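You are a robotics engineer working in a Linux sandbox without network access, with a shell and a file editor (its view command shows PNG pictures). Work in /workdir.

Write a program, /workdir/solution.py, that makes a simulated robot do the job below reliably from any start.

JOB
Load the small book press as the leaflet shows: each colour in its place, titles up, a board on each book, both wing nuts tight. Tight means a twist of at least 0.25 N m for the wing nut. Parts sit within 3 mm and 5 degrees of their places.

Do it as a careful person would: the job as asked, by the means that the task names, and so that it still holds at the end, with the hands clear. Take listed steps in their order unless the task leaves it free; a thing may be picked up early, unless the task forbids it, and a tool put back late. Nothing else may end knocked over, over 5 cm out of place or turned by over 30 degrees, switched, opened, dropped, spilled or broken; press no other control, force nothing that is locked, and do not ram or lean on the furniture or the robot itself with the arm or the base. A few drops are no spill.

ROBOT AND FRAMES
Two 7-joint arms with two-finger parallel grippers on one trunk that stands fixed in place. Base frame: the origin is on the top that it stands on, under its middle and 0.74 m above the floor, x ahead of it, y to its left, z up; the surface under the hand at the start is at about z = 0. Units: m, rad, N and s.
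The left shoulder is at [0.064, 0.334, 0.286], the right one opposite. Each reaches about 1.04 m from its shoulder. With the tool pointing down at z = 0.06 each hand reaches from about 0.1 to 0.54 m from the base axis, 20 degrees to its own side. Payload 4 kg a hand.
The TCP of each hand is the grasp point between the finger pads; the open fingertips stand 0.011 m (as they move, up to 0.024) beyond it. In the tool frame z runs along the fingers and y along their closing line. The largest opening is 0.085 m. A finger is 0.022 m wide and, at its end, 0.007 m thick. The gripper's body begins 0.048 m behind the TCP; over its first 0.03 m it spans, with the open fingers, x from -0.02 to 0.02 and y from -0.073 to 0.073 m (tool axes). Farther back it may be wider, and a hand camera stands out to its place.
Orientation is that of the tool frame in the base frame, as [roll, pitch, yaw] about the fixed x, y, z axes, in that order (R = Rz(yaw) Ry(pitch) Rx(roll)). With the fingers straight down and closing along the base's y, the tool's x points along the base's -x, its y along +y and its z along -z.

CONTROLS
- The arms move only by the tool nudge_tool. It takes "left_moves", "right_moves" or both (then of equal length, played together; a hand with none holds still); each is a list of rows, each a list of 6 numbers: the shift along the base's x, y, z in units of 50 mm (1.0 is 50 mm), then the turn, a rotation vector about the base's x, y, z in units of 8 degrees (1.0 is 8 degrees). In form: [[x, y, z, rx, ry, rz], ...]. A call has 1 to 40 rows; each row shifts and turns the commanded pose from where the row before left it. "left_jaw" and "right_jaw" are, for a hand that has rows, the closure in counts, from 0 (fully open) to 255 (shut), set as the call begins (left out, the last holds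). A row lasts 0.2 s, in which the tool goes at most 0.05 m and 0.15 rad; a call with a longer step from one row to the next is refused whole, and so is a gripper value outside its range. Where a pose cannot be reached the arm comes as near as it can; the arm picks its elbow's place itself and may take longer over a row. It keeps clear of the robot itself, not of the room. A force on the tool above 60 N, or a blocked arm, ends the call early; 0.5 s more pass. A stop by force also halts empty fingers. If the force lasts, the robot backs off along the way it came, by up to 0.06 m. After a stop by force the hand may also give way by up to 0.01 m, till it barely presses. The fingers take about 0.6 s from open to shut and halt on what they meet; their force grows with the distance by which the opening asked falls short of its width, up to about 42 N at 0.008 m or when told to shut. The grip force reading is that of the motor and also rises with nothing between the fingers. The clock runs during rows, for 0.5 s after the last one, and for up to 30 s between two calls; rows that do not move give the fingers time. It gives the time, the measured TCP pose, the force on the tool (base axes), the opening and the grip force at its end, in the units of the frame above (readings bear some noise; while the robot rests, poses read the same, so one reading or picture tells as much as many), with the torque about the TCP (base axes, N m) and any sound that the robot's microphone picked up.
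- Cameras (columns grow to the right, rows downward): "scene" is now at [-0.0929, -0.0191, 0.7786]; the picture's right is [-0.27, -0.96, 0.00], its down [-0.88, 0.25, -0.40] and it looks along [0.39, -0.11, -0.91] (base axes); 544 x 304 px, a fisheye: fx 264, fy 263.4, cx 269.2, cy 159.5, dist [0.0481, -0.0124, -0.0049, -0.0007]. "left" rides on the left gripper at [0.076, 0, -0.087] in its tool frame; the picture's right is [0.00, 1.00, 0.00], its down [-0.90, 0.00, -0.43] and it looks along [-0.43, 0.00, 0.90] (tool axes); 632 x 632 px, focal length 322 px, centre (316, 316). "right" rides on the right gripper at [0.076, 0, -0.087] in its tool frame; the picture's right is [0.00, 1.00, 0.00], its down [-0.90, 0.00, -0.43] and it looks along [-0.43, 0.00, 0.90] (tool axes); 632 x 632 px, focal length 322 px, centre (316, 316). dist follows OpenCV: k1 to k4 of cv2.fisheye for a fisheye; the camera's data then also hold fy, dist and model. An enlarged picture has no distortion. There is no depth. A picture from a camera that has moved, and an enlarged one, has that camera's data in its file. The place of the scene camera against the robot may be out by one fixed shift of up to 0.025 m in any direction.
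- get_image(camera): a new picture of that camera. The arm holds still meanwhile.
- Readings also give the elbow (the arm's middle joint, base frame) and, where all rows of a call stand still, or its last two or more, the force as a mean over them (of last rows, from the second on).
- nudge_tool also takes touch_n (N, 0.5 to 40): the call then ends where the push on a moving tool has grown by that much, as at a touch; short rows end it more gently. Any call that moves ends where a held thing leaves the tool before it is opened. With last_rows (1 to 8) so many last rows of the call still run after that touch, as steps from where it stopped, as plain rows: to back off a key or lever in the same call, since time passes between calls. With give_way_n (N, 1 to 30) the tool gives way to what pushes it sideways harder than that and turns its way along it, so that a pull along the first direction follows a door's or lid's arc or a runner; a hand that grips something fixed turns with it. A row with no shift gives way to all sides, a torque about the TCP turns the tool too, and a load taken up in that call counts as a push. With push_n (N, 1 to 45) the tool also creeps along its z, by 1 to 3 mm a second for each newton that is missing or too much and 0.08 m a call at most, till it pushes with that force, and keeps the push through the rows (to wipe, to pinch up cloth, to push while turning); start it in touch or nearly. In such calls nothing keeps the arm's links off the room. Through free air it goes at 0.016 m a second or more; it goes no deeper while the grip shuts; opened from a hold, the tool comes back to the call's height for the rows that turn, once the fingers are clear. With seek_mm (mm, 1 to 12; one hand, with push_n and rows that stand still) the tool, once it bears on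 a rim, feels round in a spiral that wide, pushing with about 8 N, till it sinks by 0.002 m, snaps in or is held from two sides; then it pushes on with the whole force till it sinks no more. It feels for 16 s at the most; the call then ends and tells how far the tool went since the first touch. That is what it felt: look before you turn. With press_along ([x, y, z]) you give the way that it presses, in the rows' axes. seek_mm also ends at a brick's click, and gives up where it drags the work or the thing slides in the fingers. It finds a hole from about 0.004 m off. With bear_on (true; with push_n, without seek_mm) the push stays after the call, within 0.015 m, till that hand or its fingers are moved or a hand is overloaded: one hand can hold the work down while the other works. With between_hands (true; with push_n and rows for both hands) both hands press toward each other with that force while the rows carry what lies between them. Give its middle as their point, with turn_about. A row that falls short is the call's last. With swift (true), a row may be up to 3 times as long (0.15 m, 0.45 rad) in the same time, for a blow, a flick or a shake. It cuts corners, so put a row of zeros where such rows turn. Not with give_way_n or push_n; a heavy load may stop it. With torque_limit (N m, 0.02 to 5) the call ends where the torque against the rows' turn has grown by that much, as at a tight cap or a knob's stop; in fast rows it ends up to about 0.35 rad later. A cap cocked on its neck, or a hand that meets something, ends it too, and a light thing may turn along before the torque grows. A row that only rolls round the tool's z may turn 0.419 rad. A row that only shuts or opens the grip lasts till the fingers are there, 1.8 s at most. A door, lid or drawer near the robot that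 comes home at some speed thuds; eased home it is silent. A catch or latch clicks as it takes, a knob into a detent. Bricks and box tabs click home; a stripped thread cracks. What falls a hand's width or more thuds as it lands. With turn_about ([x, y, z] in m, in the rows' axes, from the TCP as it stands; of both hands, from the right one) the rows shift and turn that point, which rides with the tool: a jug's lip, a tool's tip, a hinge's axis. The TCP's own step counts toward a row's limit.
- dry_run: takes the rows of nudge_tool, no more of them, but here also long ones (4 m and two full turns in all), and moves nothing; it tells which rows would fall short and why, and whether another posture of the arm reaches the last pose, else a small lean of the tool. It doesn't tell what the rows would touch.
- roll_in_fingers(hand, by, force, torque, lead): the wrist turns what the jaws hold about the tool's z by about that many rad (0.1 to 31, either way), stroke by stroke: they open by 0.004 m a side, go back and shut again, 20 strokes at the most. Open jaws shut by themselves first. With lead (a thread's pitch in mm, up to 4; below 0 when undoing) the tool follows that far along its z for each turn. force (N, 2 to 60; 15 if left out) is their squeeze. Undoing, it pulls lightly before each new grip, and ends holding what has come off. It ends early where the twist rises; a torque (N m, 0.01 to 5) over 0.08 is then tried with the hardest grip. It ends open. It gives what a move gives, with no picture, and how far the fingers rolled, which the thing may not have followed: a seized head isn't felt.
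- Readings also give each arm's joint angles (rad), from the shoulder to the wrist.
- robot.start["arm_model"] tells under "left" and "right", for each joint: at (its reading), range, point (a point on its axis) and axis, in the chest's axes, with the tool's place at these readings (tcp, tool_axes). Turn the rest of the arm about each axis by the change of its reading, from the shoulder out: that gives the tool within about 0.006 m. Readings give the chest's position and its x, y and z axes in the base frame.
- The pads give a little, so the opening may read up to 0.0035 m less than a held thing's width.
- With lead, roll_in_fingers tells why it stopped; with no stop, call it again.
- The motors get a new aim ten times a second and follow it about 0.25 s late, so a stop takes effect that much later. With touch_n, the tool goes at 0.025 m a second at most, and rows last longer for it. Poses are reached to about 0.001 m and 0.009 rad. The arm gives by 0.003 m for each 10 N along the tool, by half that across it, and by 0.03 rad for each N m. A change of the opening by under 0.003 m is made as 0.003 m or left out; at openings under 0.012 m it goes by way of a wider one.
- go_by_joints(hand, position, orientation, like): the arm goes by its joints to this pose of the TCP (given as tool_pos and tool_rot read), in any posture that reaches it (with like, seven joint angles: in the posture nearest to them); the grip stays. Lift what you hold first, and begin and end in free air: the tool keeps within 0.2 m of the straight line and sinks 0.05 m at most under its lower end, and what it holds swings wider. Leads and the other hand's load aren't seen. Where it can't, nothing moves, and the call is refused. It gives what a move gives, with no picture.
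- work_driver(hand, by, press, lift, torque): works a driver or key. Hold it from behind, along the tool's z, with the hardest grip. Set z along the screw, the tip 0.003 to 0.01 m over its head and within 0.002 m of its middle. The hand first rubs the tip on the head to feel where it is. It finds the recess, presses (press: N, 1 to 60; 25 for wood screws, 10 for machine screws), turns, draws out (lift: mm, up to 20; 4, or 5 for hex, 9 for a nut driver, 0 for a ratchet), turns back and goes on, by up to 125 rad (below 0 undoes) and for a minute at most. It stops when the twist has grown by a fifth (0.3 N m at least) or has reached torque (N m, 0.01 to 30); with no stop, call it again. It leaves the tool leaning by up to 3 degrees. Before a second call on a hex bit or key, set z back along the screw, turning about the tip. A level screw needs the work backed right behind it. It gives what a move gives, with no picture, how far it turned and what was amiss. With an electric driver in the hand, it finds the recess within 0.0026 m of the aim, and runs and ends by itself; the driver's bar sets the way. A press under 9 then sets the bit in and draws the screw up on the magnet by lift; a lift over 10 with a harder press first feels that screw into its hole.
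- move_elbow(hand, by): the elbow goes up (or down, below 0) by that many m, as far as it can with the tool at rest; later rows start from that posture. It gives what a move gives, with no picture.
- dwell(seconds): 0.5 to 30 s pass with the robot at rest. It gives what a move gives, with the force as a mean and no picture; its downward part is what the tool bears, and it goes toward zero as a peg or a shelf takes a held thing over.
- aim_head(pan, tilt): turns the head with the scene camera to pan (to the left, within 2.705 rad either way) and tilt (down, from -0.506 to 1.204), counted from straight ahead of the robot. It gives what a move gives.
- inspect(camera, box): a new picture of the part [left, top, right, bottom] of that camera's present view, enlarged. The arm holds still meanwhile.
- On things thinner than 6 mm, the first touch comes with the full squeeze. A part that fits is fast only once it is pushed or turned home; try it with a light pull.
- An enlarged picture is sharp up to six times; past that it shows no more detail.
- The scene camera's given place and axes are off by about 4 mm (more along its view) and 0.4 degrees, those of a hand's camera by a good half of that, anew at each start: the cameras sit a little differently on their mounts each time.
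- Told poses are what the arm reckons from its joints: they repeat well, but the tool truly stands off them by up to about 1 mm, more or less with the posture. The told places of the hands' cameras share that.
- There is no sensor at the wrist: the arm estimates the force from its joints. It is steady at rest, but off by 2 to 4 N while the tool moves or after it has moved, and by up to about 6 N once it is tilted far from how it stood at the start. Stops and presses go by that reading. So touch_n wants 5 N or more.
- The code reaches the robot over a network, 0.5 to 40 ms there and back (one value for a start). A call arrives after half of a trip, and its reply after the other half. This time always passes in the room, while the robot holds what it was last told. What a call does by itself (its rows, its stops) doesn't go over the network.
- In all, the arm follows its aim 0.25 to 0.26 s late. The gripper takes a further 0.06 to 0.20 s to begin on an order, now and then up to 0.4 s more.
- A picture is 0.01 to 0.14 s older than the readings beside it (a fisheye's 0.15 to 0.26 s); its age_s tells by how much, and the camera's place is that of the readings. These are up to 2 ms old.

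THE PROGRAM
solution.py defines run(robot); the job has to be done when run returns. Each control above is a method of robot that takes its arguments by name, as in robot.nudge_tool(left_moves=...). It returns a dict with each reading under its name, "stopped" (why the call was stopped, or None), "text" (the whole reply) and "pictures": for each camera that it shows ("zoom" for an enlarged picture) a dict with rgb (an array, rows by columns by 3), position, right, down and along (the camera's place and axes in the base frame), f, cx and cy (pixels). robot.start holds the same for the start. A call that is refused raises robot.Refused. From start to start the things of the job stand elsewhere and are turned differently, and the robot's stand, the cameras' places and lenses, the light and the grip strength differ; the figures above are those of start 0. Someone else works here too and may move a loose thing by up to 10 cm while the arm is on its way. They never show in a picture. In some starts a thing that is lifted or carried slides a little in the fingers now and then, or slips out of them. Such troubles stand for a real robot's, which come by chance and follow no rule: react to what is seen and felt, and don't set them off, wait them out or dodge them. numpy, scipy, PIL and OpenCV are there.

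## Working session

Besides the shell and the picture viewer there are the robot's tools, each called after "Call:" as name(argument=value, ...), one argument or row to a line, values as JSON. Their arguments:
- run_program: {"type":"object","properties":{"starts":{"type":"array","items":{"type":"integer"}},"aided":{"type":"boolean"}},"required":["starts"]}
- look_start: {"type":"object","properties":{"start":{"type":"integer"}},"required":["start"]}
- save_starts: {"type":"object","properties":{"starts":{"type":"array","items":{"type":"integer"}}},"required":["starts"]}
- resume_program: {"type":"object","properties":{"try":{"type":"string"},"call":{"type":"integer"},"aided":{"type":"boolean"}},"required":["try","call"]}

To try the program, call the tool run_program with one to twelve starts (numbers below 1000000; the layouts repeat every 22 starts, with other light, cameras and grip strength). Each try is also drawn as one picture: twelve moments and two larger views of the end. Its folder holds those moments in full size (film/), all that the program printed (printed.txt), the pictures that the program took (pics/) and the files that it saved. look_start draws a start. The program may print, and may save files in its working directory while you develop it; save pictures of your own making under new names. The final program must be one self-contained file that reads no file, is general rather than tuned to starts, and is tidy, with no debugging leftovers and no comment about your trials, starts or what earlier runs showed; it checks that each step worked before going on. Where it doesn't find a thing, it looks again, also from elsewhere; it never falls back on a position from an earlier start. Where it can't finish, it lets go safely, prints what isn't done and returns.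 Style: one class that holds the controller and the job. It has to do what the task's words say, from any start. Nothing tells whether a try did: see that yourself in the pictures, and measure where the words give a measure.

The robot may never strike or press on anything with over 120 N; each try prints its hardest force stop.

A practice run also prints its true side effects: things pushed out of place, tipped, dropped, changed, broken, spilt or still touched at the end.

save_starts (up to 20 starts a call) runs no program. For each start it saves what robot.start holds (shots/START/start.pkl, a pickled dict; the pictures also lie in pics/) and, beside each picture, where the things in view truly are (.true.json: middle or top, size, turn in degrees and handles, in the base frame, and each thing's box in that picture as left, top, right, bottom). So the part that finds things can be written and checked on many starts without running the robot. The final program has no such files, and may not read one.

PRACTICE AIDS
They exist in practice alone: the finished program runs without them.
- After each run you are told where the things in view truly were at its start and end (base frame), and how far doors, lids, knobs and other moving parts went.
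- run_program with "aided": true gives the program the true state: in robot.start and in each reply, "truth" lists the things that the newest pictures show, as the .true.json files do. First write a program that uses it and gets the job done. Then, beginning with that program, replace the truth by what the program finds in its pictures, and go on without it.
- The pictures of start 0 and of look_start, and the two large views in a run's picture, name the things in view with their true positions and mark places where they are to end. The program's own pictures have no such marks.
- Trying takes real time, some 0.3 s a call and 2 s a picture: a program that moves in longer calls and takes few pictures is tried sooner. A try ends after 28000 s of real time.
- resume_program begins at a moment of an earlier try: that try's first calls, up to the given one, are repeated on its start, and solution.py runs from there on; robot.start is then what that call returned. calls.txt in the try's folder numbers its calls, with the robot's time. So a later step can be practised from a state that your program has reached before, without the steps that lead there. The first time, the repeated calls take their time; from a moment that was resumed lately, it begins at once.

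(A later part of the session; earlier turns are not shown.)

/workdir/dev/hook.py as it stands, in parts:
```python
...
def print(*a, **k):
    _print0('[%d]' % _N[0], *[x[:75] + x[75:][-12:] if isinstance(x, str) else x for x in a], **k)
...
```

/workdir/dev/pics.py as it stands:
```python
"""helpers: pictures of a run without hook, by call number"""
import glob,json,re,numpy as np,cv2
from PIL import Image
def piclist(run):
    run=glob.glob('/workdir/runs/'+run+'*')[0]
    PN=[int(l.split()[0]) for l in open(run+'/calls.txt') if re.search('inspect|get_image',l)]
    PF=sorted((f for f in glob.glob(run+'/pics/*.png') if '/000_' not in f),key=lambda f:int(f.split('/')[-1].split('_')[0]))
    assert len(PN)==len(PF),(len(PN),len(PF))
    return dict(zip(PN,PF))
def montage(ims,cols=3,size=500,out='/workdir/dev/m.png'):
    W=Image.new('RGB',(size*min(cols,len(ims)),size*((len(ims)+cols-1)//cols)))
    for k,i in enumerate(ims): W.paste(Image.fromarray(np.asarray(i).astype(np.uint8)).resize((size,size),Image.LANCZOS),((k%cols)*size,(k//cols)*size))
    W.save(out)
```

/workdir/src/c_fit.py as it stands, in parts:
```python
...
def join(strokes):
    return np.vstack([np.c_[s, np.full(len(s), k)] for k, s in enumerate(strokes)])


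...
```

View /workdir/dev/m.png

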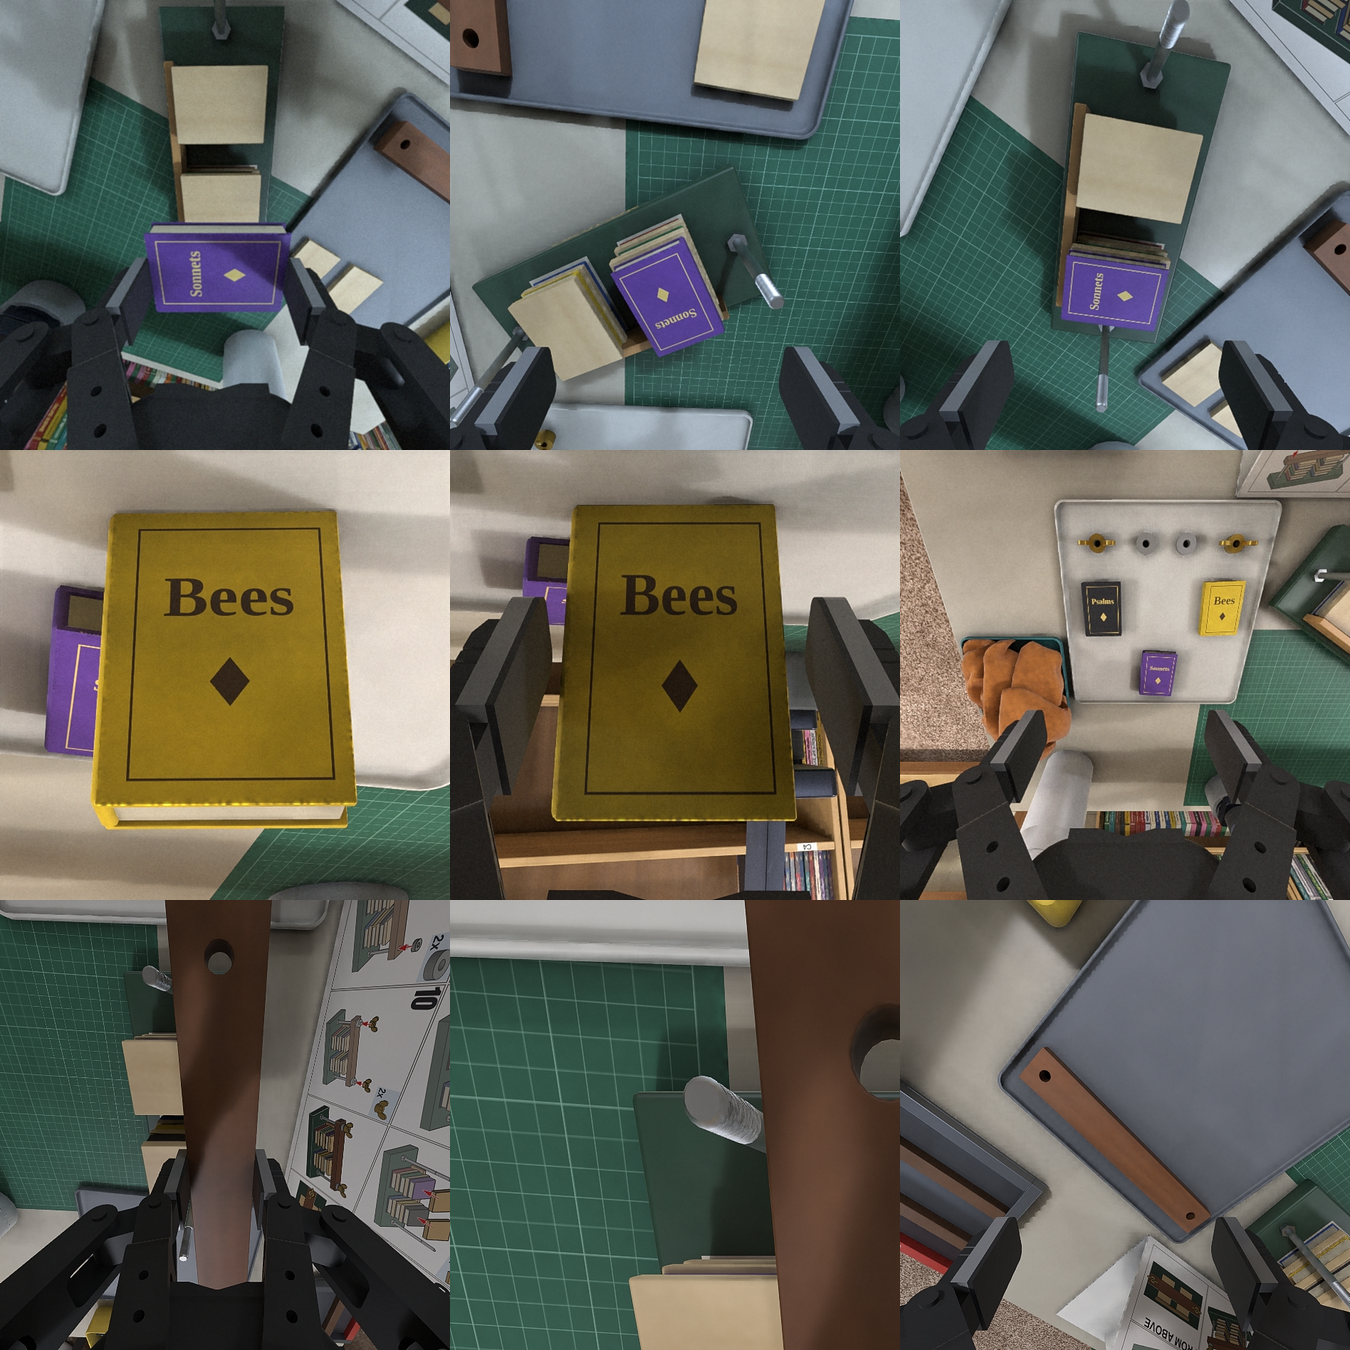

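Call:
run_program(
  starts=[168,169,170,171,172,173,174,175,176,177,178,179],
)

```text
start 168: the program ran to its end; ended at 1266 s after 696 calls; force stops 0; side effects: none; picture: runs/079_start168/film.png
truly, at the start (base frame, m): small book press middle [0.311, -0.128, 0.066], turned -30.0 degrees; miniature book middle [0.361, 0.161, 0.011], turned -91.0 degrees; pressing board middle [0.261, -0.322, 0.009], turned -97.0 degrees; miniature book middle [0.267, 0.247, 0.011], turned -96.0 degrees; pressing board middle [0.254, -0.404, 0.009], turned -94.0 degrees; miniature book middle [0.26, 0.084, 0.011], turned -92.0 degrees; pressing board middle [0.247, -0.486, 0.009], turned -92.0 degrees; miniature book middle [0.357, 0.079, 0.011], turned -91.0 degrees; pressing board middle [0.358, -0.33, 0.009], turned -97.0 degrees; miniature book middle [0.263, 0.166, 0.011], turned -96.0 degrees; pressing board middle [0.351, -0.412, 0.009], turned -94.0 degrees; miniature book middle [0.365, 0.243, 0.011], turned -92.0 degrees; pressing board middle [0.345, -0.494, 0.009], turned -92.0 degrees; press beam middle [0.434, -0.419, 0.013], turned -95.0 degrees; steel collar middle [0.442, 0.183, 0.009], turned -93.0 degrees; steel collar middle [0.44, 0.133, 0.009], turned -93.0 degrees
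truly, at the end (base frame, m): small book press middle [0.311, -0.128, 0.066], turned -30.0 degrees; miniature book middle [0.274, -0.107, 0.029], turned -30.0 degrees; pressing board middle [0.348, -0.148, 0.086], turned -29.0 degrees; miniature book middle [0.347, -0.149, 0.029], turned -29.0 degrees; pressing board middle [0.274, -0.108, 0.086], turned -29.0 degrees; miniature book middle [0.274, -0.107, 0.052], turned -30.0 degrees; pressing board middle [0.348, -0.149, 0.063], turned -30.0 degrees; miniature book middle [0.347, -0.149, 0.052], turned -29.0 degrees; pressing board middle [0.274, -0.107, 0.04], turned -29.0 degrees; miniature book middle [0.274, -0.108, 0.075], turned -29.0 degrees; pressing board middle [0.274, -0.108, 0.063], turned -30.0 degrees; miniature book middle [0.347, -0.148, 0.075], turned -29.0 degrees; pressing board middle [0.349, -0.148, 0.04], turned -29.0 degrees; press beam middle [0.312, -0.128, 0.1], turned -30.0 degrees; steel collar middle [0.399, -0.179, 0.113], turned -134.0 degrees; wing nut middle [0.222, -0.078, 0.129], turned 142.0 degrees
Setback: the board is not where it was seen.
The press is loaded and both wing nuts are tight.

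start 169: the program ran to its end; ended at 1264 s after 668 calls; force stops 0; side effects: none; picture: runs/079_start169/film.png
truly, at the start (base frame, m): small book press middle [0.329, -0.069, 0.066], turned 25.0 degrees; miniature book middle [0.351, 0.202, 0.011], turned -88.0 degrees; pressing board middle [0.26, -0.281, 0.009], turned -95.0 degrees; miniature book middle [0.254, 0.284, 0.011], turned -93.0 degrees; pressing board middle [0.256, -0.363, 0.009], turned -92.0 degrees; miniature book middle [0.253, 0.12, 0.011], turned -89.0 degrees; pressing board middle [0.252, -0.445, 0.009], turned -90.0 degrees; miniature book middle [0.351, 0.12, 0.011], turned -88.0 degrees; pressing board middle [0.358, -0.286, 0.009], turned -95.0 degrees; miniature book middle [0.253, 0.202, 0.011], turned -93.0 degrees; pressing board middle [0.354, -0.368, 0.009], turned -92.0 degrees; miniature book middle [0.352, 0.284, 0.011], turned -89.0 degrees; pressing board middle [0.35, -0.45, 0.009], turned -90.0 degrees; press beam middle [0.437, -0.372, 0.013], turned -93.0 degrees; steel collar middle [0.432, 0.226, 0.009], turned -90.0 degrees; steel collar middle [0.431, 0.176, 0.009], turned -90.0 degrees
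truly, at the end (base frame, m): small book press middle [0.329, -0.069, 0.066], turned 25.0 degrees; miniature book middle [0.291, -0.086, 0.029], turned 25.0 degrees; pressing board middle [0.366, -0.051, 0.063], turned 25.0 degrees; miniature book middle [0.367, -0.05, 0.029], turned 25.0 degrees; pressing board middle [0.291, -0.085, 0.086], turned 25.0 degrees; miniature book middle [0.29, -0.085, 0.052], turned 25.0 degrees; pressing board middle [0.366, -0.05, 0.086], turned 25.0 degrees; miniature book middle [0.367, -0.051, 0.052], turned 25.0 degrees; pressing board middle [0.291, -0.087, 0.04], turned 26.0 degrees; miniature book middle [0.29, -0.085, 0.075], turned 25.0 degrees; pressing board middle [0.366, -0.05, 0.04], turned 25.0 degrees; miniature book middle [0.367, -0.05, 0.075], turned 25.0 degrees; pressing board middle [0.291, -0.086, 0.063], turned 25.0 degrees; press beam middle [0.329, -0.067, 0.099], turned 25.0 degrees; steel collar middle [0.421, -0.025, 0.113], turned -95.0 degrees; steel collar middle [0.237, -0.111, 0.113], turned -125.0 degrees
Setback: the black is not where it was seen.
The press is loaded and both wing nuts are tight.

start 170: the program ran to its end; ended at 1126 s after 636 calls; force stops 0; side effects: none; picture: runs/079_start170/film.png
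truly, at the start (base frame, m): small book press middle [0.372, -0.116, 0.066], turned -85.0 degrees; miniature book middle [0.37, 0.17, 0.011], turned -88.0 degrees; pressing board middle [0.255, -0.332, 0.009], turned -93.0 degrees; miniature book middle [0.272, 0.252, 0.011], turned -93.0 degrees; pressing board middle [0.253, -0.414, 0.009], turned -90.0 degrees; miniature book middle [0.272, 0.088, 0.011], turned -89.0 degrees; pressing board middle [0.251, -0.496, 0.009], turned -88.0 degrees; miniature book middle [0.37, 0.088, 0.011], turned -88.0 degrees; pressing board middle [0.353, -0.334, 0.009], turned -93.0 degrees; miniature book middle [0.272, 0.17, 0.011], turned -93.0 degrees; pressing board middle [0.351, -0.416, 0.009], turned -90.0 degrees; miniature book middle [0.37, 0.252, 0.011], turned -89.0 degrees; pressing board middle [0.349, -0.498, 0.009], turned -88.0 degrees; press beam middle [0.434, -0.418, 0.013], turned -91.0 degrees; steel collar middle [0.45, 0.195, 0.009], turned -90.0 degrees; steel collar middle [0.45, 0.145, 0.009], turned -90.0 degrees
truly, at the end (base frame, m): small book press middle [0.372, -0.116, 0.066], turned -85.0 degrees; miniature book middle [0.368, -0.074, 0.029], turned -85.0 degrees; pressing board middle [0.368, -0.073, 0.086], turned -85.0 degrees; miniature book middle [0.376, -0.158, 0.029], turned -85.0 degrees; pressing board middle [0.369, -0.073, 0.04], turned -84.0 degrees; miniature book middle [0.368, -0.074, 0.052], turned -84.0 degrees; pressing board middle [0.377, -0.157, 0.086], turned -85.0 degrees; miniature book middle [0.376, -0.157, 0.052], turned -85.0 degrees; pressing board middle [0.369, -0.073, 0.063], turned -85.0 degrees; miniature book middle [0.367, -0.074, 0.075], turned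 -84.0 degrees; pressing board middle [0.377, -0.158, 0.04], turned -85.0 degrees; miniature book middle [0.376, -0.157, 0.075], turned -85.0 degrees; pressing board middle [0.376, -0.157, 0.063], turned -85.0 degrees; press beam middle [0.371, -0.115, 0.1], turned 95.0 degrees; steel collar middle [0.382, -0.217, 0.113], turned -115.0 degrees; wing nut middle [0.362, -0.014, 0.13], turned 131.0 degrees
The press is loaded and both wing nuts are tight.

start 171: the program ran to its end; ended at 1173 s after 645 calls; force stops 0; side effects: none; picture: runs/079_start171/film.png
truly, at the start (base frame, m): small book press middle [0.353, -0.144, 0.066], turned -173.0 degrees; miniature book middle [0.35, 0.163, 0.011], turned -87.0 degrees; pressing board middle [0.258, -0.328, 0.009], turned -92.0 degrees; miniature book middle [0.251, 0.243, 0.011], turned -92.0 degrees; pressing board middle [0.259, -0.41, 0.009], turned -89.0 degrees; miniature book middle [0.253, 0.079, 0.011], turned -88.0 degrees; pressing board middle [0.259, -0.492, 0.009], turned -87.0 degrees; miniature book middle [0.351, 0.081, 0.011], turned -87.0 degrees; pressing board middle [0.356, -0.328, 0.009], turned -92.0 degrees; miniature book middle [0.252, 0.161, 0.011], turned -92.0 degrees; pressing board middle [0.357, -0.41, 0.009], turned -89.0 degrees; miniature book middle [0.349, 0.245, 0.011], turned -88.0 degrees; pressing board middle [0.357, -0.492, 0.009], turned -87.0 degrees; press beam middle [0.44, -0.41, 0.013], turned -90.0 degrees; steel collar middle [0.43, 0.189, 0.009], turned -89.0 degrees; steel collar middle [0.43, 0.139, 0.009], turned -89.0 degrees
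truly, at the end (base frame, m): small book press middle [0.353, -0.144, 0.066], turned -173.0 degrees; miniature book middle [0.395, -0.139, 0.029], turned -173.0 degrees; pressing board middle [0.312, -0.149, 0.063], turned 7.0 degrees; pressing board middle [0.395, -0.137, 0.086], turned 7.0 degrees; miniature book middle [0.396, -0.139, 0.052], turned -173.0 degrees; pressing board middle [0.312, -0.148, 0.086], turned 8.0 degrees; miniature book middle [0.312, -0.149, 0.052], turned -173.0 degrees; pressing board middle [0.312, -0.149, 0.04], turned 8.0 degrees; miniature book middle [0.395, -0.138, 0.075], turned -173.0 degrees; pressing board middle [0.395, -0.137, 0.04], turned 7.0 degrees; miniature book middle [0.311, -0.149, 0.075], turned -173.0 degrees; pressing board middle [0.395, -0.137, 0.063], turned 7.0 degrees; press beam middle [0.354, -0.143, 0.1], turned 7.0 degrees; steel collar middle [0.252, -0.156, 0.113], turned -142.0 degrees; wing nut middle [0.455, -0.131, 0.13], turned 119.0 degrees; wing nut middle [0.252, -0.156, 0.13], turned -109.0 degrees
The press is loaded and both wing nuts are tight.

start 172: the program ran to its end; ended at 1131 s after 637 calls; force stops 0; side effects: none; picture: runs/079_start172/film.png
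truly, at the start (base frame, m): small book press middle [0.326, -0.156, 0.066], turned -164.0 degrees; miniature book middle [0.36, 0.155, 0.011], turned -89.0 degrees; pressing board middle [0.256, -0.329, 0.009], turned -89.0 degrees; miniature book middle [0.263, 0.238, 0.011], turned -94.0 degrees; pressing board middle [0.261, -0.411, 0.009], turned -86.0 degrees; miniature book middle [0.261, 0.074, 0.011], turned -90.0 degrees; pressing board middle [0.266, -0.493, 0.009], turned -84.0 degrees; miniature book middle [0.359, 0.073, 0.011], turned -89.0 degrees; pressing board middle [0.354, -0.323, 0.009], turned -89.0 degrees; miniature book middle [0.262, 0.156, 0.011], turned -94.0 degrees; pressing board middle [0.359, -0.405, 0.009], turned -86.0 degrees; miniature book middle [0.361, 0.237, 0.011], turned -90.0 degrees; pressing board middle [0.364, -0.487, 0.009], turned -84.0 degrees; press beam middle [0.441, -0.4, 0.013], turned -87.0 degrees; steel collar middle [0.44, 0.18, 0.009], turned -91.0 degrees; steel collar middle [0.44, 0.13, 0.009], turned -91.0 degrees
truly, at the end (base frame, m): small book press middle [0.326, -0.156, 0.066], turned -164.0 degrees; miniature book middle [0.366, -0.145, 0.029], turned -164.0 degrees; pressing board middle [0.286, -0.167, 0.086], turned 16.0 degrees; pressing board middle [0.366, -0.145, 0.063], turned 16.0 degrees; miniature book middle [0.366, -0.145, 0.052], turned -165.0 degrees; pressing board middle [0.367, -0.145, 0.04], turned 16.0 degrees; miniature book middle [0.286, -0.167, 0.052], turned -165.0 degrees; pressing board middle [0.366, -0.145, 0.086], turned 16.0 degrees; miniature book middle [0.367, -0.145, 0.075], turned -165.0 degrees; pressing board middle [0.285, -0.167, 0.063], turned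 16.0 degrees; miniature book middle [0.285, -0.167, 0.075], turned -165.0 degrees; pressing board middle [0.285, -0.168, 0.04], turned 16.0 degrees; press beam middle [0.326, -0.156, 0.1], turned 15.0 degrees; steel collar middle [0.228, -0.184, 0.113], turned -136.0 degrees; steel collar middle [0.425, -0.13, 0.113], turned -106.0 degrees; wing nut middle [0.228, -0.184, 0.13], turned -48.0 degrees
The press is loaded and both wing nuts are tight.

start 173: the program ran to its end; ended at 1156 s after 632 calls; force stops 0; side effects: none; picture: runs/079_start173/film.png
truly, at the start (base frame, m): small book press middle [0.351, -0.144, 0.066], turned 177.0 degrees; miniature book middle [0.354, 0.151, 0.011], turned -86.0 degrees; pressing board middle [0.264, -0.324, 0.009], turned -98.0 degrees; miniature book middle [0.253, 0.229, 0.011], turned -91.0 degrees; pressing board middle [0.255, -0.406, 0.009], turned -95.0 degrees; miniature book middle [0.259, 0.065, 0.011], turned -87.0 degrees; pressing board middle [0.246, -0.487, 0.009], turned -93.0 degrees; miniature book middle [0.357, 0.069, 0.011], turned -86.0 degrees; pressing board middle [0.361, -0.335, 0.009], turned -98.0 degrees; miniature book middle [0.256, 0.147, 0.011], turned -91.0 degrees; pressing board middle [0.352, -0.416, 0.009], turned -95.0 degrees; miniature book middle [0.35, 0.233, 0.011], turned -87.0 degrees; pressing board middle [0.343, -0.498, 0.009], turned -93.0 degrees; press beam middle [0.435, -0.426, 0.013], turned -96.0 degrees; steel collar middle [0.433, 0.179, 0.009], turned -88.0 degrees; steel collar middle [0.435, 0.129, 0.009], turned -88.0 degrees
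truly, at the end (base frame, m): small book press middle [0.351, -0.144, 0.066], turned 177.0 degrees; miniature book middle [0.393, -0.145, 0.029], turned 177.0 degrees; pressing board middle [0.31, -0.141, 0.063], turned -3.0 degrees; pressing board middle [0.394, -0.145, 0.086], turned -3.0 degrees; miniature book middle [0.393, -0.146, 0.052], turned 177.0 degrees; pressing board middle [0.31, -0.141, 0.086], turned -3.0 degrees; miniature book middle [0.31, -0.141, 0.052], turned 177.0 degrees; pressing board middle [0.394, -0.146, 0.04], turned -2.0 degrees; miniature book middle [0.394, -0.146, 0.075], turned 177.0 degrees; pressing board middle [0.395, -0.145, 0.063], turned -3.0 degrees; miniature book middle [0.31, -0.141, 0.075], turned 177.0 degrees; pressing board middle [0.31, -0.141, 0.04], turned -3.0 degrees; press beam middle [0.352, -0.143, 0.1], turned -3.0 degrees; steel collar middle [0.25, -0.138, 0.113], turned -121.0 degrees; steel collar middle [0.453, -0.15, 0.113], turned -121.0 degrees; wing nut middle [0.25, -0.138, 0.129], turned -168.0 degrees
The press is loaded and both wing nuts are tight.

start 174: the program ran to its end; ended at 1337 s after 713 calls; force stops 0; side effects: none; picture: runs/079_start174/film.png
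truly, at the start (base frame, m): small book press middle [0.299, -0.121, 0.066], turned -155.0 degrees; miniature book middle [0.37, 0.17, 0.011], turned -88.0 degrees; pressing board middle [0.266, -0.304, 0.009], turned -95.0 degrees; miniature book middle [0.272, 0.252, 0.011], turned -93.0 degrees; pressing board middle [0.261, -0.385, 0.009], turned -92.0 degrees; miniature book middle [0.272, 0.088, 0.011], turned -89.0 degrees; pressing board middle [0.257, -0.467, 0.009], turned -90.0 degrees; miniature book middle [0.37, 0.088, 0.011], turned -88.0 degrees; pressing board middle [0.363, -0.308, 0.009], turned -95.0 degrees; miniature book middle [0.272, 0.17, 0.011], turned -93.0 degrees; pressing board middle [0.359, -0.39, 0.009], turned -92.0 degrees; miniature book middle [0.37, 0.252, 0.011], turned -89.0 degrees; pressing board middle [0.355, -0.472, 0.009], turned -90.0 degrees; press beam middle [0.442, -0.395, 0.013], turned -93.0 degrees; steel collar middle [0.45, 0.195, 0.009], turned -90.0 degrees; steel collar middle [0.45, 0.145, 0.009], turned -90.0 degrees
truly, at the end (base frame, m): small book press middle [0.299, -0.121, 0.066], turned -155.0 degrees; miniature book middle [0.337, -0.103, 0.029], turned -155.0 degrees; pressing board middle [0.337, -0.103, 0.086], turned 25.0 degrees; pressing board middle [0.261, -0.139, 0.063], turned 25.0 degrees; miniature book middle [0.337, -0.103, 0.052], turned -155.0 degrees; pressing board middle [0.336, -0.105, 0.04], turned 25.0 degrees; miniature book middle [0.26, -0.138, 0.052], turned -155.0 degrees; pressing board middle [0.336, -0.104, 0.063], turned 25.0 degrees; miniature book middle [0.337, -0.104, 0.075], turned -155.0 degrees; pressing board middle [0.261, -0.139, 0.086], turned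 25.0 degrees; miniature book middle [0.261, -0.138, 0.075], turned -155.0 degrees; pressing board middle [0.26, -0.139, 0.04], turned 25.0 degrees; press beam middle [0.299, -0.121, 0.1], turned 24.0 degrees; steel collar middle [0.206, -0.164, 0.113], turned -134.0 degrees; steel collar middle [0.392, -0.079, 0.113], turned -125.0 degrees; wing nut middle [0.391, -0.078, 0.13], turned -171.0 degrees
Setback: the board is not where it was seen.
Setback: the post is not where it was.
The press is loaded and both wing nuts are tight.

start 175: the program ran to its end; ended at 1134 s after 631 calls; force stops 0; side effects: none; picture: runs/079_start175/film.png
truly, at the start (base frame, m): small book press middle [0.313, -0.1, 0.066], turned -162.0 degrees; miniature book middle [0.357, 0.157, 0.011], turned -85.0 degrees; pressing board middle [0.272, -0.328, 0.009], turned -92.0 degrees; miniature book middle [0.254, 0.233, 0.011], turned -90.0 degrees; pressing board middle [0.272, -0.41, 0.009], turned -89.0 degrees; miniature book middle [0.264, 0.069, 0.011], turned -86.0 degrees; pressing board middle [0.272, -0.492, 0.009], turned -87.0 degrees; miniature book middle [0.362, 0.075, 0.011], turned -85.0 degrees; pressing board middle [0.37, -0.328, 0.009], turned -92.0 degrees; miniature book middle [0.259, 0.151, 0.011], turned -90.0 degrees; pressing board middle [0.37, -0.41, 0.009], turned -89.0 degrees; miniature book middle [0.352, 0.239, 0.011], turned -86.0 degrees; pressing board middle [0.37, -0.492, 0.009], turned -87.0 degrees; press beam middle [0.453, -0.41, 0.013], turned -90.0 degrees; steel collar middle [0.435, 0.187, 0.009], turned -87.0 degrees; steel collar middle [0.438, 0.137, 0.009], turned -87.0 degrees
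truly, at the end (base frame, m): small book press middle [0.313, -0.1, 0.066], turned -162.0 degrees; miniature book middle [0.353, -0.087, 0.029], turned -162.0 degrees; pressing board middle [0.274, -0.112, 0.063], turned 19.0 degrees; pressing board middle [0.273, -0.113, 0.086], turned 19.0 degrees; miniature book middle [0.354, -0.087, 0.052], turned -162.0 degrees; pressing board middle [0.352, -0.088, 0.086], turned 18.0 degrees; miniature book middle [0.274, -0.111, 0.052], turned -162.0 degrees; pressing board middle [0.353, -0.088, 0.04], turned 18.0 degrees; miniature book middle [0.353, -0.087, 0.075], turned -162.0 degrees; pressing board middle [0.273, -0.112, 0.04], turned 18.0 degrees; miniature book middle [0.274, -0.111, 0.075], turned -162.0 degrees; pressing board middle [0.352, -0.088, 0.063], turned 18.0 degrees; press beam middle [0.314, -0.099, 0.099], turned 19.0 degrees; steel collar middle [0.217, -0.131, 0.113], turned -128.0 degrees; steel collar middle [0.411, -0.067, 0.113], turned -97.0 degrees; wing nut middle [0.216, -0.131, 0.13], turned -57.0 degrees
The press is loaded and both wing nuts are tight.

start 176: the program ran to its end; ended at 1129 s after 630 calls; force stops 0; side effects: none; picture: runs/079_start176/film.png
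truly, at the start (base frame, m): small book press middle [0.363, -0.128, 0.066], turned -91.0 degrees; miniature book middle [0.37, 0.17, 0.011], turned -88.0 degrees; pressing board middle [0.272, -0.328, 0.009], turned -92.0 degrees; miniature book middle [0.272, 0.252, 0.011], turned -93.0 degrees; pressing board middle [0.272, -0.41, 0.009], turned -89.0 degrees; miniature book middle [0.272, 0.088, 0.011], turned -89.0 degrees; pressing board middle [0.272, -0.492, 0.009], turned -87.0 degrees; miniature book middle [0.37, 0.088, 0.011], turned -88.0 degrees; pressing board middle [0.37, -0.328, 0.009], turned -92.0 degrees; miniature book middle [0.272, 0.17, 0.011], turned -93.0 degrees; pressing board middle [0.37, -0.41, 0.009], turned -89.0 degrees; miniature book middle [0.37, 0.252, 0.011], turned -89.0 degrees; pressing board middle [0.37, -0.492, 0.009], turned -87.0 degrees; press beam middle [0.453, -0.41, 0.013], turned -90.0 degrees; steel collar middle [0.45, 0.195, 0.009], turned -90.0 degrees; steel collar middle [0.45, 0.145, 0.009], turned -90.0 degrees
truly, at the end (base frame, m): small book press middle [0.363, -0.128, 0.066], turned -91.0 degrees; miniature book middle [0.364, -0.086, 0.029], turned -91.0 degrees; pressing board middle [0.363, -0.085, 0.04], turned -91.0 degrees; miniature book middle [0.362, -0.17, 0.029], turned -91.0 degrees; pressing board middle [0.364, -0.087, 0.086], turned -91.0 degrees; miniature book middle [0.364, -0.086, 0.052], turned -91.0 degrees; pressing board middle [0.362, -0.17, 0.086], turned -91.0 degrees; miniature book middle [0.362, -0.171, 0.052], turned -91.0 degrees; pressing board middle [0.361, -0.171, 0.04], turned -92.0 degrees; miniature book middle [0.364, -0.087, 0.075], turned -91.0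 degrees; pressing board middle [0.361, -0.171, 0.063], turned -91.0 degrees; miniature book middle [0.362, -0.17, 0.075], turned -91.0 degrees; pressing board middle [0.365, -0.087, 0.063], turned -91.0 degrees; press beam middle [0.364, -0.129, 0.1], turned 89.0 degrees; steel collar middle [0.361, -0.23, 0.113], turned -122.0 degrees; wing nut middle [0.361, -0.23, 0.129], turned -137.0 degrees
The press is loaded and both wing nuts are tight.

start 177: the program ran to its end; ended at 1198 s after 676 calls; force stops 0; side effects: none; picture: runs/079_start177/film.png
truly, at the start (base frame, m): small book press middle [0.328, -0.129, 0.066], turned -129.0 degrees; miniature book middle [0.37, 0.17, 0.011], turned -88.0 degrees; pressing board middle [0.272, -0.328, 0.009], turned -92.0 degrees; miniature book middle [0.272, 0.252, 0.011], turned -93.0 degrees; pressing board middle [0.272, -0.41, 0.009], turned -89.0 degrees; miniature book middle [0.272, 0.088, 0.011], turned -89.0 degrees; pressing board middle [0.272, -0.492, 0.009], turned -87.0 degrees; miniature book middle [0.37, 0.088, 0.011], turned -88.0 degrees; pressing board middle [0.37, -0.328, 0.009], turned -92.0 degrees; miniature book middle [0.272, 0.17, 0.011], turned -93.0 degrees; pressing board middle [0.37, -0.41, 0.009], turned -89.0 degrees; miniature book middle [0.37, 0.252, 0.011], turned -89.0 degrees; pressing board middle [0.37, -0.492, 0.009], turned -87.0 degrees; press beam middle [0.453, -0.41, 0.013], turned -90.0 degrees; steel collar middle [0.45, 0.195, 0.009], turned -90.0 degrees; steel collar middle [0.45, 0.145, 0.009], turned -90.0 degrees
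truly, at the end (base frame, m): small book press middle [0.328, -0.128, 0.066], turned -129.0 degrees; miniature book middle [0.355, -0.095, 0.029], turned -129.0 degrees; pressing board middle [0.301, -0.16, 0.063], turned -129.0 degrees; miniature book middle [0.301, -0.161, 0.029], turned -130.0 degrees; pressing board middle [0.301, -0.161, 0.086], turned -129.0 degrees; miniature book middle [0.355, -0.096, 0.052], turned -130.0 degrees; pressing board middle [0.354, -0.096, 0.086], turned -129.0 degrees; miniature book middle [0.301, -0.161, 0.052], turned -129.0 degrees; pressing board middle [0.301, -0.161, 0.04], turned -129.0 degrees; miniature book middle [0.354, -0.095, 0.075], turned -129.0 degrees; pressing board middle [0.355, -0.096, 0.04], turned -129.0 degrees; miniature book middle [0.301, -0.161, 0.075], turned -129.0 degrees; pressing board middle [0.355, -0.096, 0.063], turned -129.0 degrees; press beam middle [0.328, -0.129, 0.1], turned 51.0 degrees; steel collar middle [0.263, -0.207, 0.113], turned -130.0 degrees; wing nut middle [0.392, -0.049, 0.129], turned 105.0 degrees
Setback: the board is not where it was seen.
The press is loaded and both wing nuts are tight.

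start 178: the program ran to its end; ended at 1182 s after 649 calls; force stops 0; side effects: none; picture: runs/079_start178/film.png
truly, at the start (base frame, m): small book press middle [0.334, -0.116, 0.066], turned 149.0 degrees; miniature book middle [0.365, 0.163, 0.011], turned -88.0 degrees; pressing board middle [0.271, -0.335, 0.009], turned -92.0 degrees; miniature book middle [0.267, 0.246, 0.011], turned -93.0 degrees; pressing board middle [0.27, -0.417, 0.009], turned -89.0 degrees; miniature book middle [0.266, 0.082, 0.011], turned -89.0 degrees; pressing board middle [0.27, -0.499, 0.009], turned -87.0 degrees; miniature book middle [0.364, 0.081, 0.011], turned -88.0 degrees; pressing board middle [0.369, -0.336, 0.009], turned -92.0 degrees; miniature book middle [0.267, 0.164, 0.011], turned -93.0 degrees; pressing board middle [0.368, -0.418, 0.009], turned -89.0 degrees; miniature book middle [0.365, 0.245, 0.011], turned -89.0 degrees; pressing board middle [0.368, -0.5, 0.009], turned -87.0 degrees; press beam middle [0.451, -0.418, 0.013], turned -90.0 degrees; steel collar middle [0.445, 0.188, 0.009], turned -90.0 degrees; steel collar middle [0.444, 0.138, 0.009], turned -90.0 degrees
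truly, at the end (base frame, m): small book press middle [0.334, -0.116, 0.066], turned 149.0 degrees; miniature book middle [0.369, -0.138, 0.029], turned 149.0 degrees; pressing board middle [0.371, -0.137, 0.086], turned -31.0 degrees; pressing board middle [0.298, -0.096, 0.04], turned -31.0 degrees; miniature book middle [0.37, -0.138, 0.052], turned 149.0 degrees; pressing board middle [0.299, -0.095, 0.086], turned -31.0 degrees; miniature book middle [0.298, -0.095, 0.052], turned 149.0 degrees; pressing board middle [0.371, -0.139, 0.063], turned -31.0 degrees; miniature book middle [0.37, -0.138, 0.075], turned 148.0 degrees; pressing board middle [0.37, -0.138, 0.04], turned -31.0 degrees; miniature book middle [0.298, -0.094, 0.075], turned 149.0 degrees; pressing board middle [0.298, -0.094, 0.063], turned -31.0 degrees; press beam middle [0.333, -0.116, 0.1], turned -31.0 degrees; steel collar middle [0.247, -0.064, 0.113], turned -122.0 degrees; wing nut middle [0.421, -0.169, 0.13], turned -163.0 degrees; wing nut middle [0.247, -0.063, 0.13], turned -64.0 degrees
The press is loaded and both wing nuts are tight.

start 179: the program ran to its end; ended at 1158 s after 641 calls; force stops 0; side effects: none; picture: runs/079_start179/film.png
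truly, at the start (base frame, m): small book press middle [0.352, 0.204, 0.066], turned -38.0 degrees; miniature book middle [0.37, 0.47, 0.011], turned -88.0 degrees; pressing board middle [0.259, -0.026, 0.009], turned -91.0 degrees; miniature book middle [0.272, 0.552, 0.011], turned -93.0 degrees; pressing board middle [0.26, -0.108, 0.009], turned -88.0 degrees; miniature book middle [0.272, 0.388, 0.011], turned -89.0 degrees; pressing board middle [0.262, -0.19, 0.009], turned -86.0 degrees; miniature book middle [0.37, 0.388, 0.011], turned -88.0 degrees; pressing board middle [0.357, -0.024, 0.009], turned -91.0 degrees; miniature book middle [0.272, 0.47, 0.011], turned -93.0 degrees; pressing board middle [0.358, -0.106, 0.009], turned -88.0 degrees; miniature book middle [0.37, 0.552, 0.011], turned -89.0 degrees; pressing board middle [0.36, -0.188, 0.009], turned -86.0 degrees; press beam middle [0.441, -0.104, 0.013], turned -89.0 degrees; steel collar middle [0.45, 0.495, 0.009], turned -90.0 degrees; steel collar middle [0.45, 0.445, 0.009], turned -90.0 degrees
truly, at the end (base frame, m): small book press middle [0.352, 0.204, 0.066], turned -38.0 degrees; miniature book middle [0.318, 0.23, 0.029], turned -38.0 degrees; pressing board middle [0.386, 0.178, 0.063], turned -38.0 degrees; miniature book middle [0.385, 0.179, 0.029], turned -38.0 degrees; pressing board middle [0.385, 0.18, 0.086], turned -38.0 degrees; miniature book middle [0.319, 0.23, 0.052], turned -38.0 degrees; pressing board middle [0.32, 0.231, 0.086], turned -38.0 degrees; miniature book middle [0.386, 0.179, 0.052], turned -38.0 degrees; pressing board middle [0.385, 0.179, 0.04], turned -38.0 degrees; miniature book middle [0.319, 0.23, 0.075], turned -38.0 degrees; pressing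 board middle [0.319, 0.23, 0.063], turned -38.0 degrees; miniature book middle [0.385, 0.178, 0.075], turned -38.0 degrees; pressing board middle [0.319, 0.23, 0.04], turned -38.0 degrees; press beam middle [0.352, 0.206, 0.1], turned -38.0 degrees; steel collar middle [0.433, 0.142, 0.113], turned -158.0 degrees; steel collar middle [0.271, 0.266, 0.113], turned -128.0 degrees
The press is loaded and both wing nuts are tight.
```

```bash
cd /workdir && md5sum solution.py runs/079_start179/solution.py && python3 - <<'E'
import numpy as np
# press x y yaw | slabs (x y yaw)... | beam x y yaw   (mm, degrees; from the reply of run_program)
D={168:"311 -128 -30|274 -107 -30,348 -148 -29,347 -149 -29,274 -108 -29,274 -107 -30,348 -149 -30,347 -149 -29,274 -107 -29,274 -108 -29,274 -108 -30,347 -148 -29,349 -148 -29|312 -128 -30",
169:"329 -69 25|291 -86 25,366 -51 25,367 -50 25,291 -85 25,290 -85 25,366 -50 25,367 -51 25,291 -87 26,290 -85 25,366 -50 25,367 -50 25,291 -86 25|329 -67 25",
170:"372 -116 -85|368 -74 -85,368 -73 -85,376 -158 -85,369 -73 -84,368 -74 -84,377 -157 -85,376 -157 -85,369 -73 -85,367 -74 -84,377 -158 -85,376 -157 -85,376 -157 -85|371 -115 95",
171:"353 -144 -173|395 -139 -173,312 -149 7,395 -137 7,396 -139 -173,312 -148 8,312 -149 -173,312 -149 8,395 -138 -173,395 -137 7,311 -149 -173,395 -137 7|354 -143 7",
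172:"326 -156 -164|366 -145 -164,286 -167 16,366 -145 16,366 -145 -165,367 -145 16,286 -167 -165,366 -145 16,367 -145 -165,285 -167 16,285 -167 -165,285 -168 16|326 -156 15",
173:"351 -144 177|393 -145 177,310 -141 -3,394 -145 -3,393 -146 177,310 -141 -3,310 -141 177,394 -146 -2,394 -146 177,395 -145 -3,310 -141 177,310 -141 -3|352 -143 -3",
174:"299 -121 -155|337 -103 -155,337 -103 25,261 -139 25,337 -103 -155,336 -105 25,260 -138 -155,336 -104 25,337 -104 -155,261 -139 25,261 -138 -155,260 -139 25|299 -121 24",
175:"313 -100 -162|353 -87 -162,274 -112 19,273 -113 19,354 -87 -162,352 -88 18,274 -111 -162,353 -88 18,353 -87 -162,273 -112 18,274 -111 -162,352 -88 18|314 -99 19",
176:"363 -128 -91|364 -86 -91,363 -85 -91,362 -170 -91,364 -87 -91,364 -86 -91,362 -170 -91,362 -171 -91,361 -171 -92,364 -87 -91,361 -171 -91,362 -170 -91,365 -87 -91|364 -129 89",
177:"328 -128 -129|355 -95 -129,301 -160 -129,301 -161 -130,301 -161 -129,355 -96 -130,354 -96 -129,301 -161 -129,301 -161 -129,354 -95 -129,355 -96 -129,301 -161 -129,355 -96 -129|328 -129 51",
178:"334 -116 149|369 -138 149,371 -137 -31,298 -96 -31,370 -138 149,299 -95 -31,298 -95 149,371 -139 -31,370 -138 148,370 -138 -31,298 -94 149,298 -94 -31|333 -116 -31",
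179:"352 204 -38|318 230 -38,386 178 -38,385 179 -38,385 180 -38,319 230 -38,320 231 -38,386 179 -38,385 179 -38,319 230 -38,319 230 -38,385 178 -38,319 230 -38|352 206 -38"}
for k,s in D.items():
    p,sl,b=s.split('|'); p=np.array(p.split(),float); b=np.array(b.split(),float); sl=np.array([t.split() for t in sl.split(',')],float)
    u=42*np.array([np.cos(np.radians(p[2])),np.sin(np.radians(p[2]))])
    e=np.minimum(np.linalg.norm(sl[:,:2]-p[:2]-u,axis=1),np.linalg.norm(sl[:,:2]-p[:2]+u,axis=1))
    a=np.abs((np.r_[sl[:,2],b[2]]-p[2]+90)%180-90)
    print(k,len(sl),'slabs worst %.1f mm, beam %.1f mm, worst turn %.0f deg'%(e.max(),np.linalg.norm(b[:2]-p[:2]),a.max()))
import sys; sys.path.insert(0,'dev')
from pics import *
ims=[]
for k in D:
    P=piclist('079_start%d'%k); ims.append(np.array(Image.open(P[max(P)]).convert('RGB')))
montage(ims,4,420)
E
```

```text
8cbc60458379438b7109129c40c6bc1a  solution.py
8cbc60458379438b7109129c40c6bc1a  runs/079_start179/solution.py
168 12 slabs worst 1.9 mm, beam 1.0 mm, worst turn 1 deg
169 12 slabs worst 2.0 mm, beam 2.0 mm, worst turn 1 deg
170 12 slabs worst 1.6 mm, beam 1.4 mm, worst turn 1 deg
171 11 slabs worst 1.9 mm, beam 1.4 mm, worst turn 1 deg
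172 11 slabs worst 0.9 mm, beam 0.0 mm, worst turn 1 deg
173 11 slabs worst 2.4 mm, beam 1.4 mm, worst turn 1 deg
174 11 slabs worst 2.0 mm, beam 0.0 mm, worst turn 1 deg
175 11 slabs worst 2.2 mm, beam 1.4 mm, worst turn 1 deg
176 12 slabs worst 1.6 mm, beam 1.4 mm, worst turn 1 deg
177 12 slabs worst 0.9 mm, beam 1.0 mm, worst turn 1 deg
178 11 slabs worst 1.7 mm, beam 1.0 mm, worst turn 1 deg
179 12 slabs worst 1.9 mm, beam 2.0 mm, worst turn 0 deg
```

View /workdir/dev/m.png

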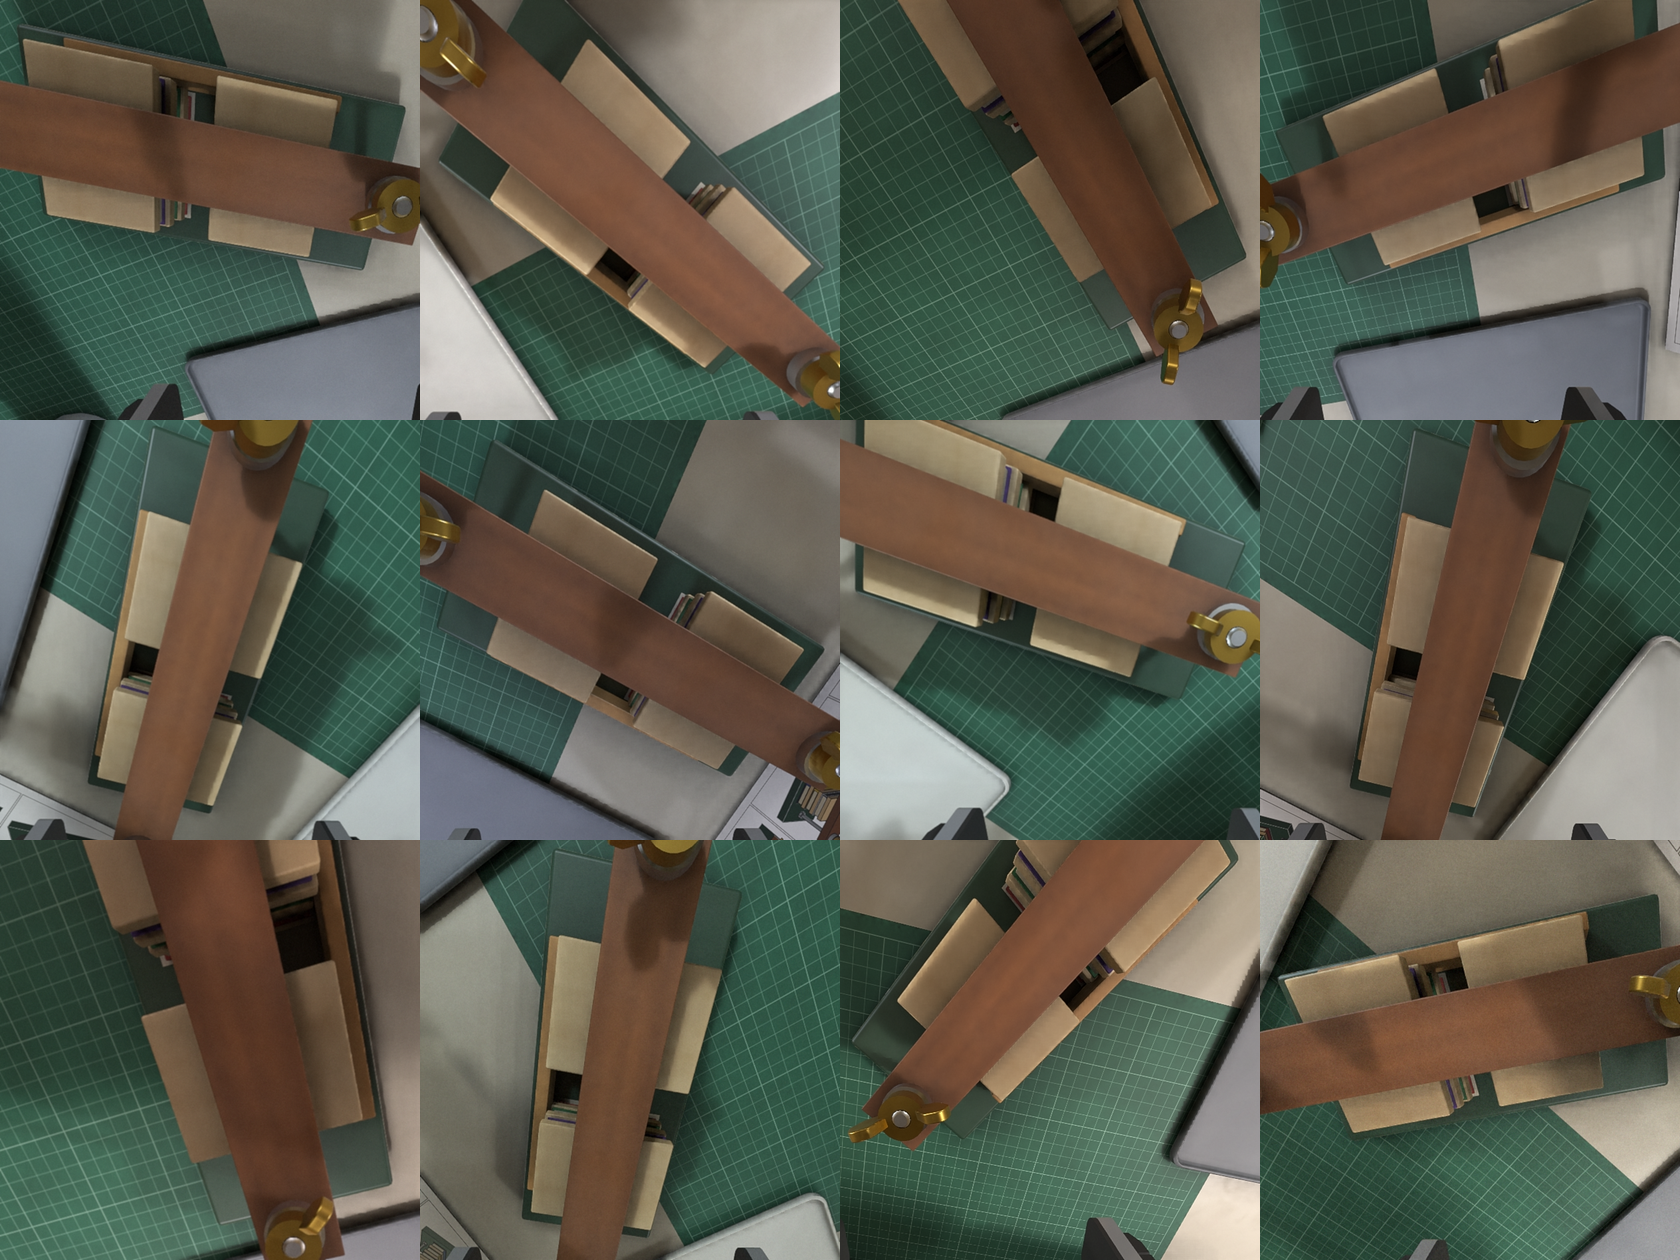

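```bash
cd /workdir && python3 - <<'E'
import sys; sys.path.insert(0,'dev')
from pics import *
ims=[]
for k in range(168,180):
    run='079_start%d'%k; P=piclist(run)
    s=''.join({'nudge_tool':'.','inspect':'I','get_image':'G','dry_run':'d','go_by_joints':'J'}[l.split()[3]] for l in open('runs/%s/calls.txt'%run))
    rev=[m.end() for m in re.finditer(r'I\.\.G\.\.I\.{5,12}I',s)]
    pick=[rev[i] for i in (0,1,4,5,8,9)] if len(rev)==12 else rev[:6]
    nuts=[m.end() for m in re.finditer(r'I(?=\.{15,})',s)][-2:]
    nuts=[n for n in nuts]
    print(k,len(rev),nuts,len(s))
    ims+=[np.array(Image.open(P[n]).convert('RGB')) for n in pick+nuts]
montage(ims[:48],8,240,'/workdir/dev/m.png'); montage(ims[48:],8,240,'/workdir/dev/m2.png')
E
```

```text
168 13 [652, 670] 696
169 12 [617, 640] 668
170 12 [585, 608] 636
171 12 [590, 617] 645
172 12 [587, 610] 637
173 12 [584, 610] 632
174 12 [667, 689] 713
175 12 [584, 607] 631
176 12 [580, 605] 630
177 12 [631, 652] 676
178 12 [601, 621] 649
179 12 [597, 619] 641
```

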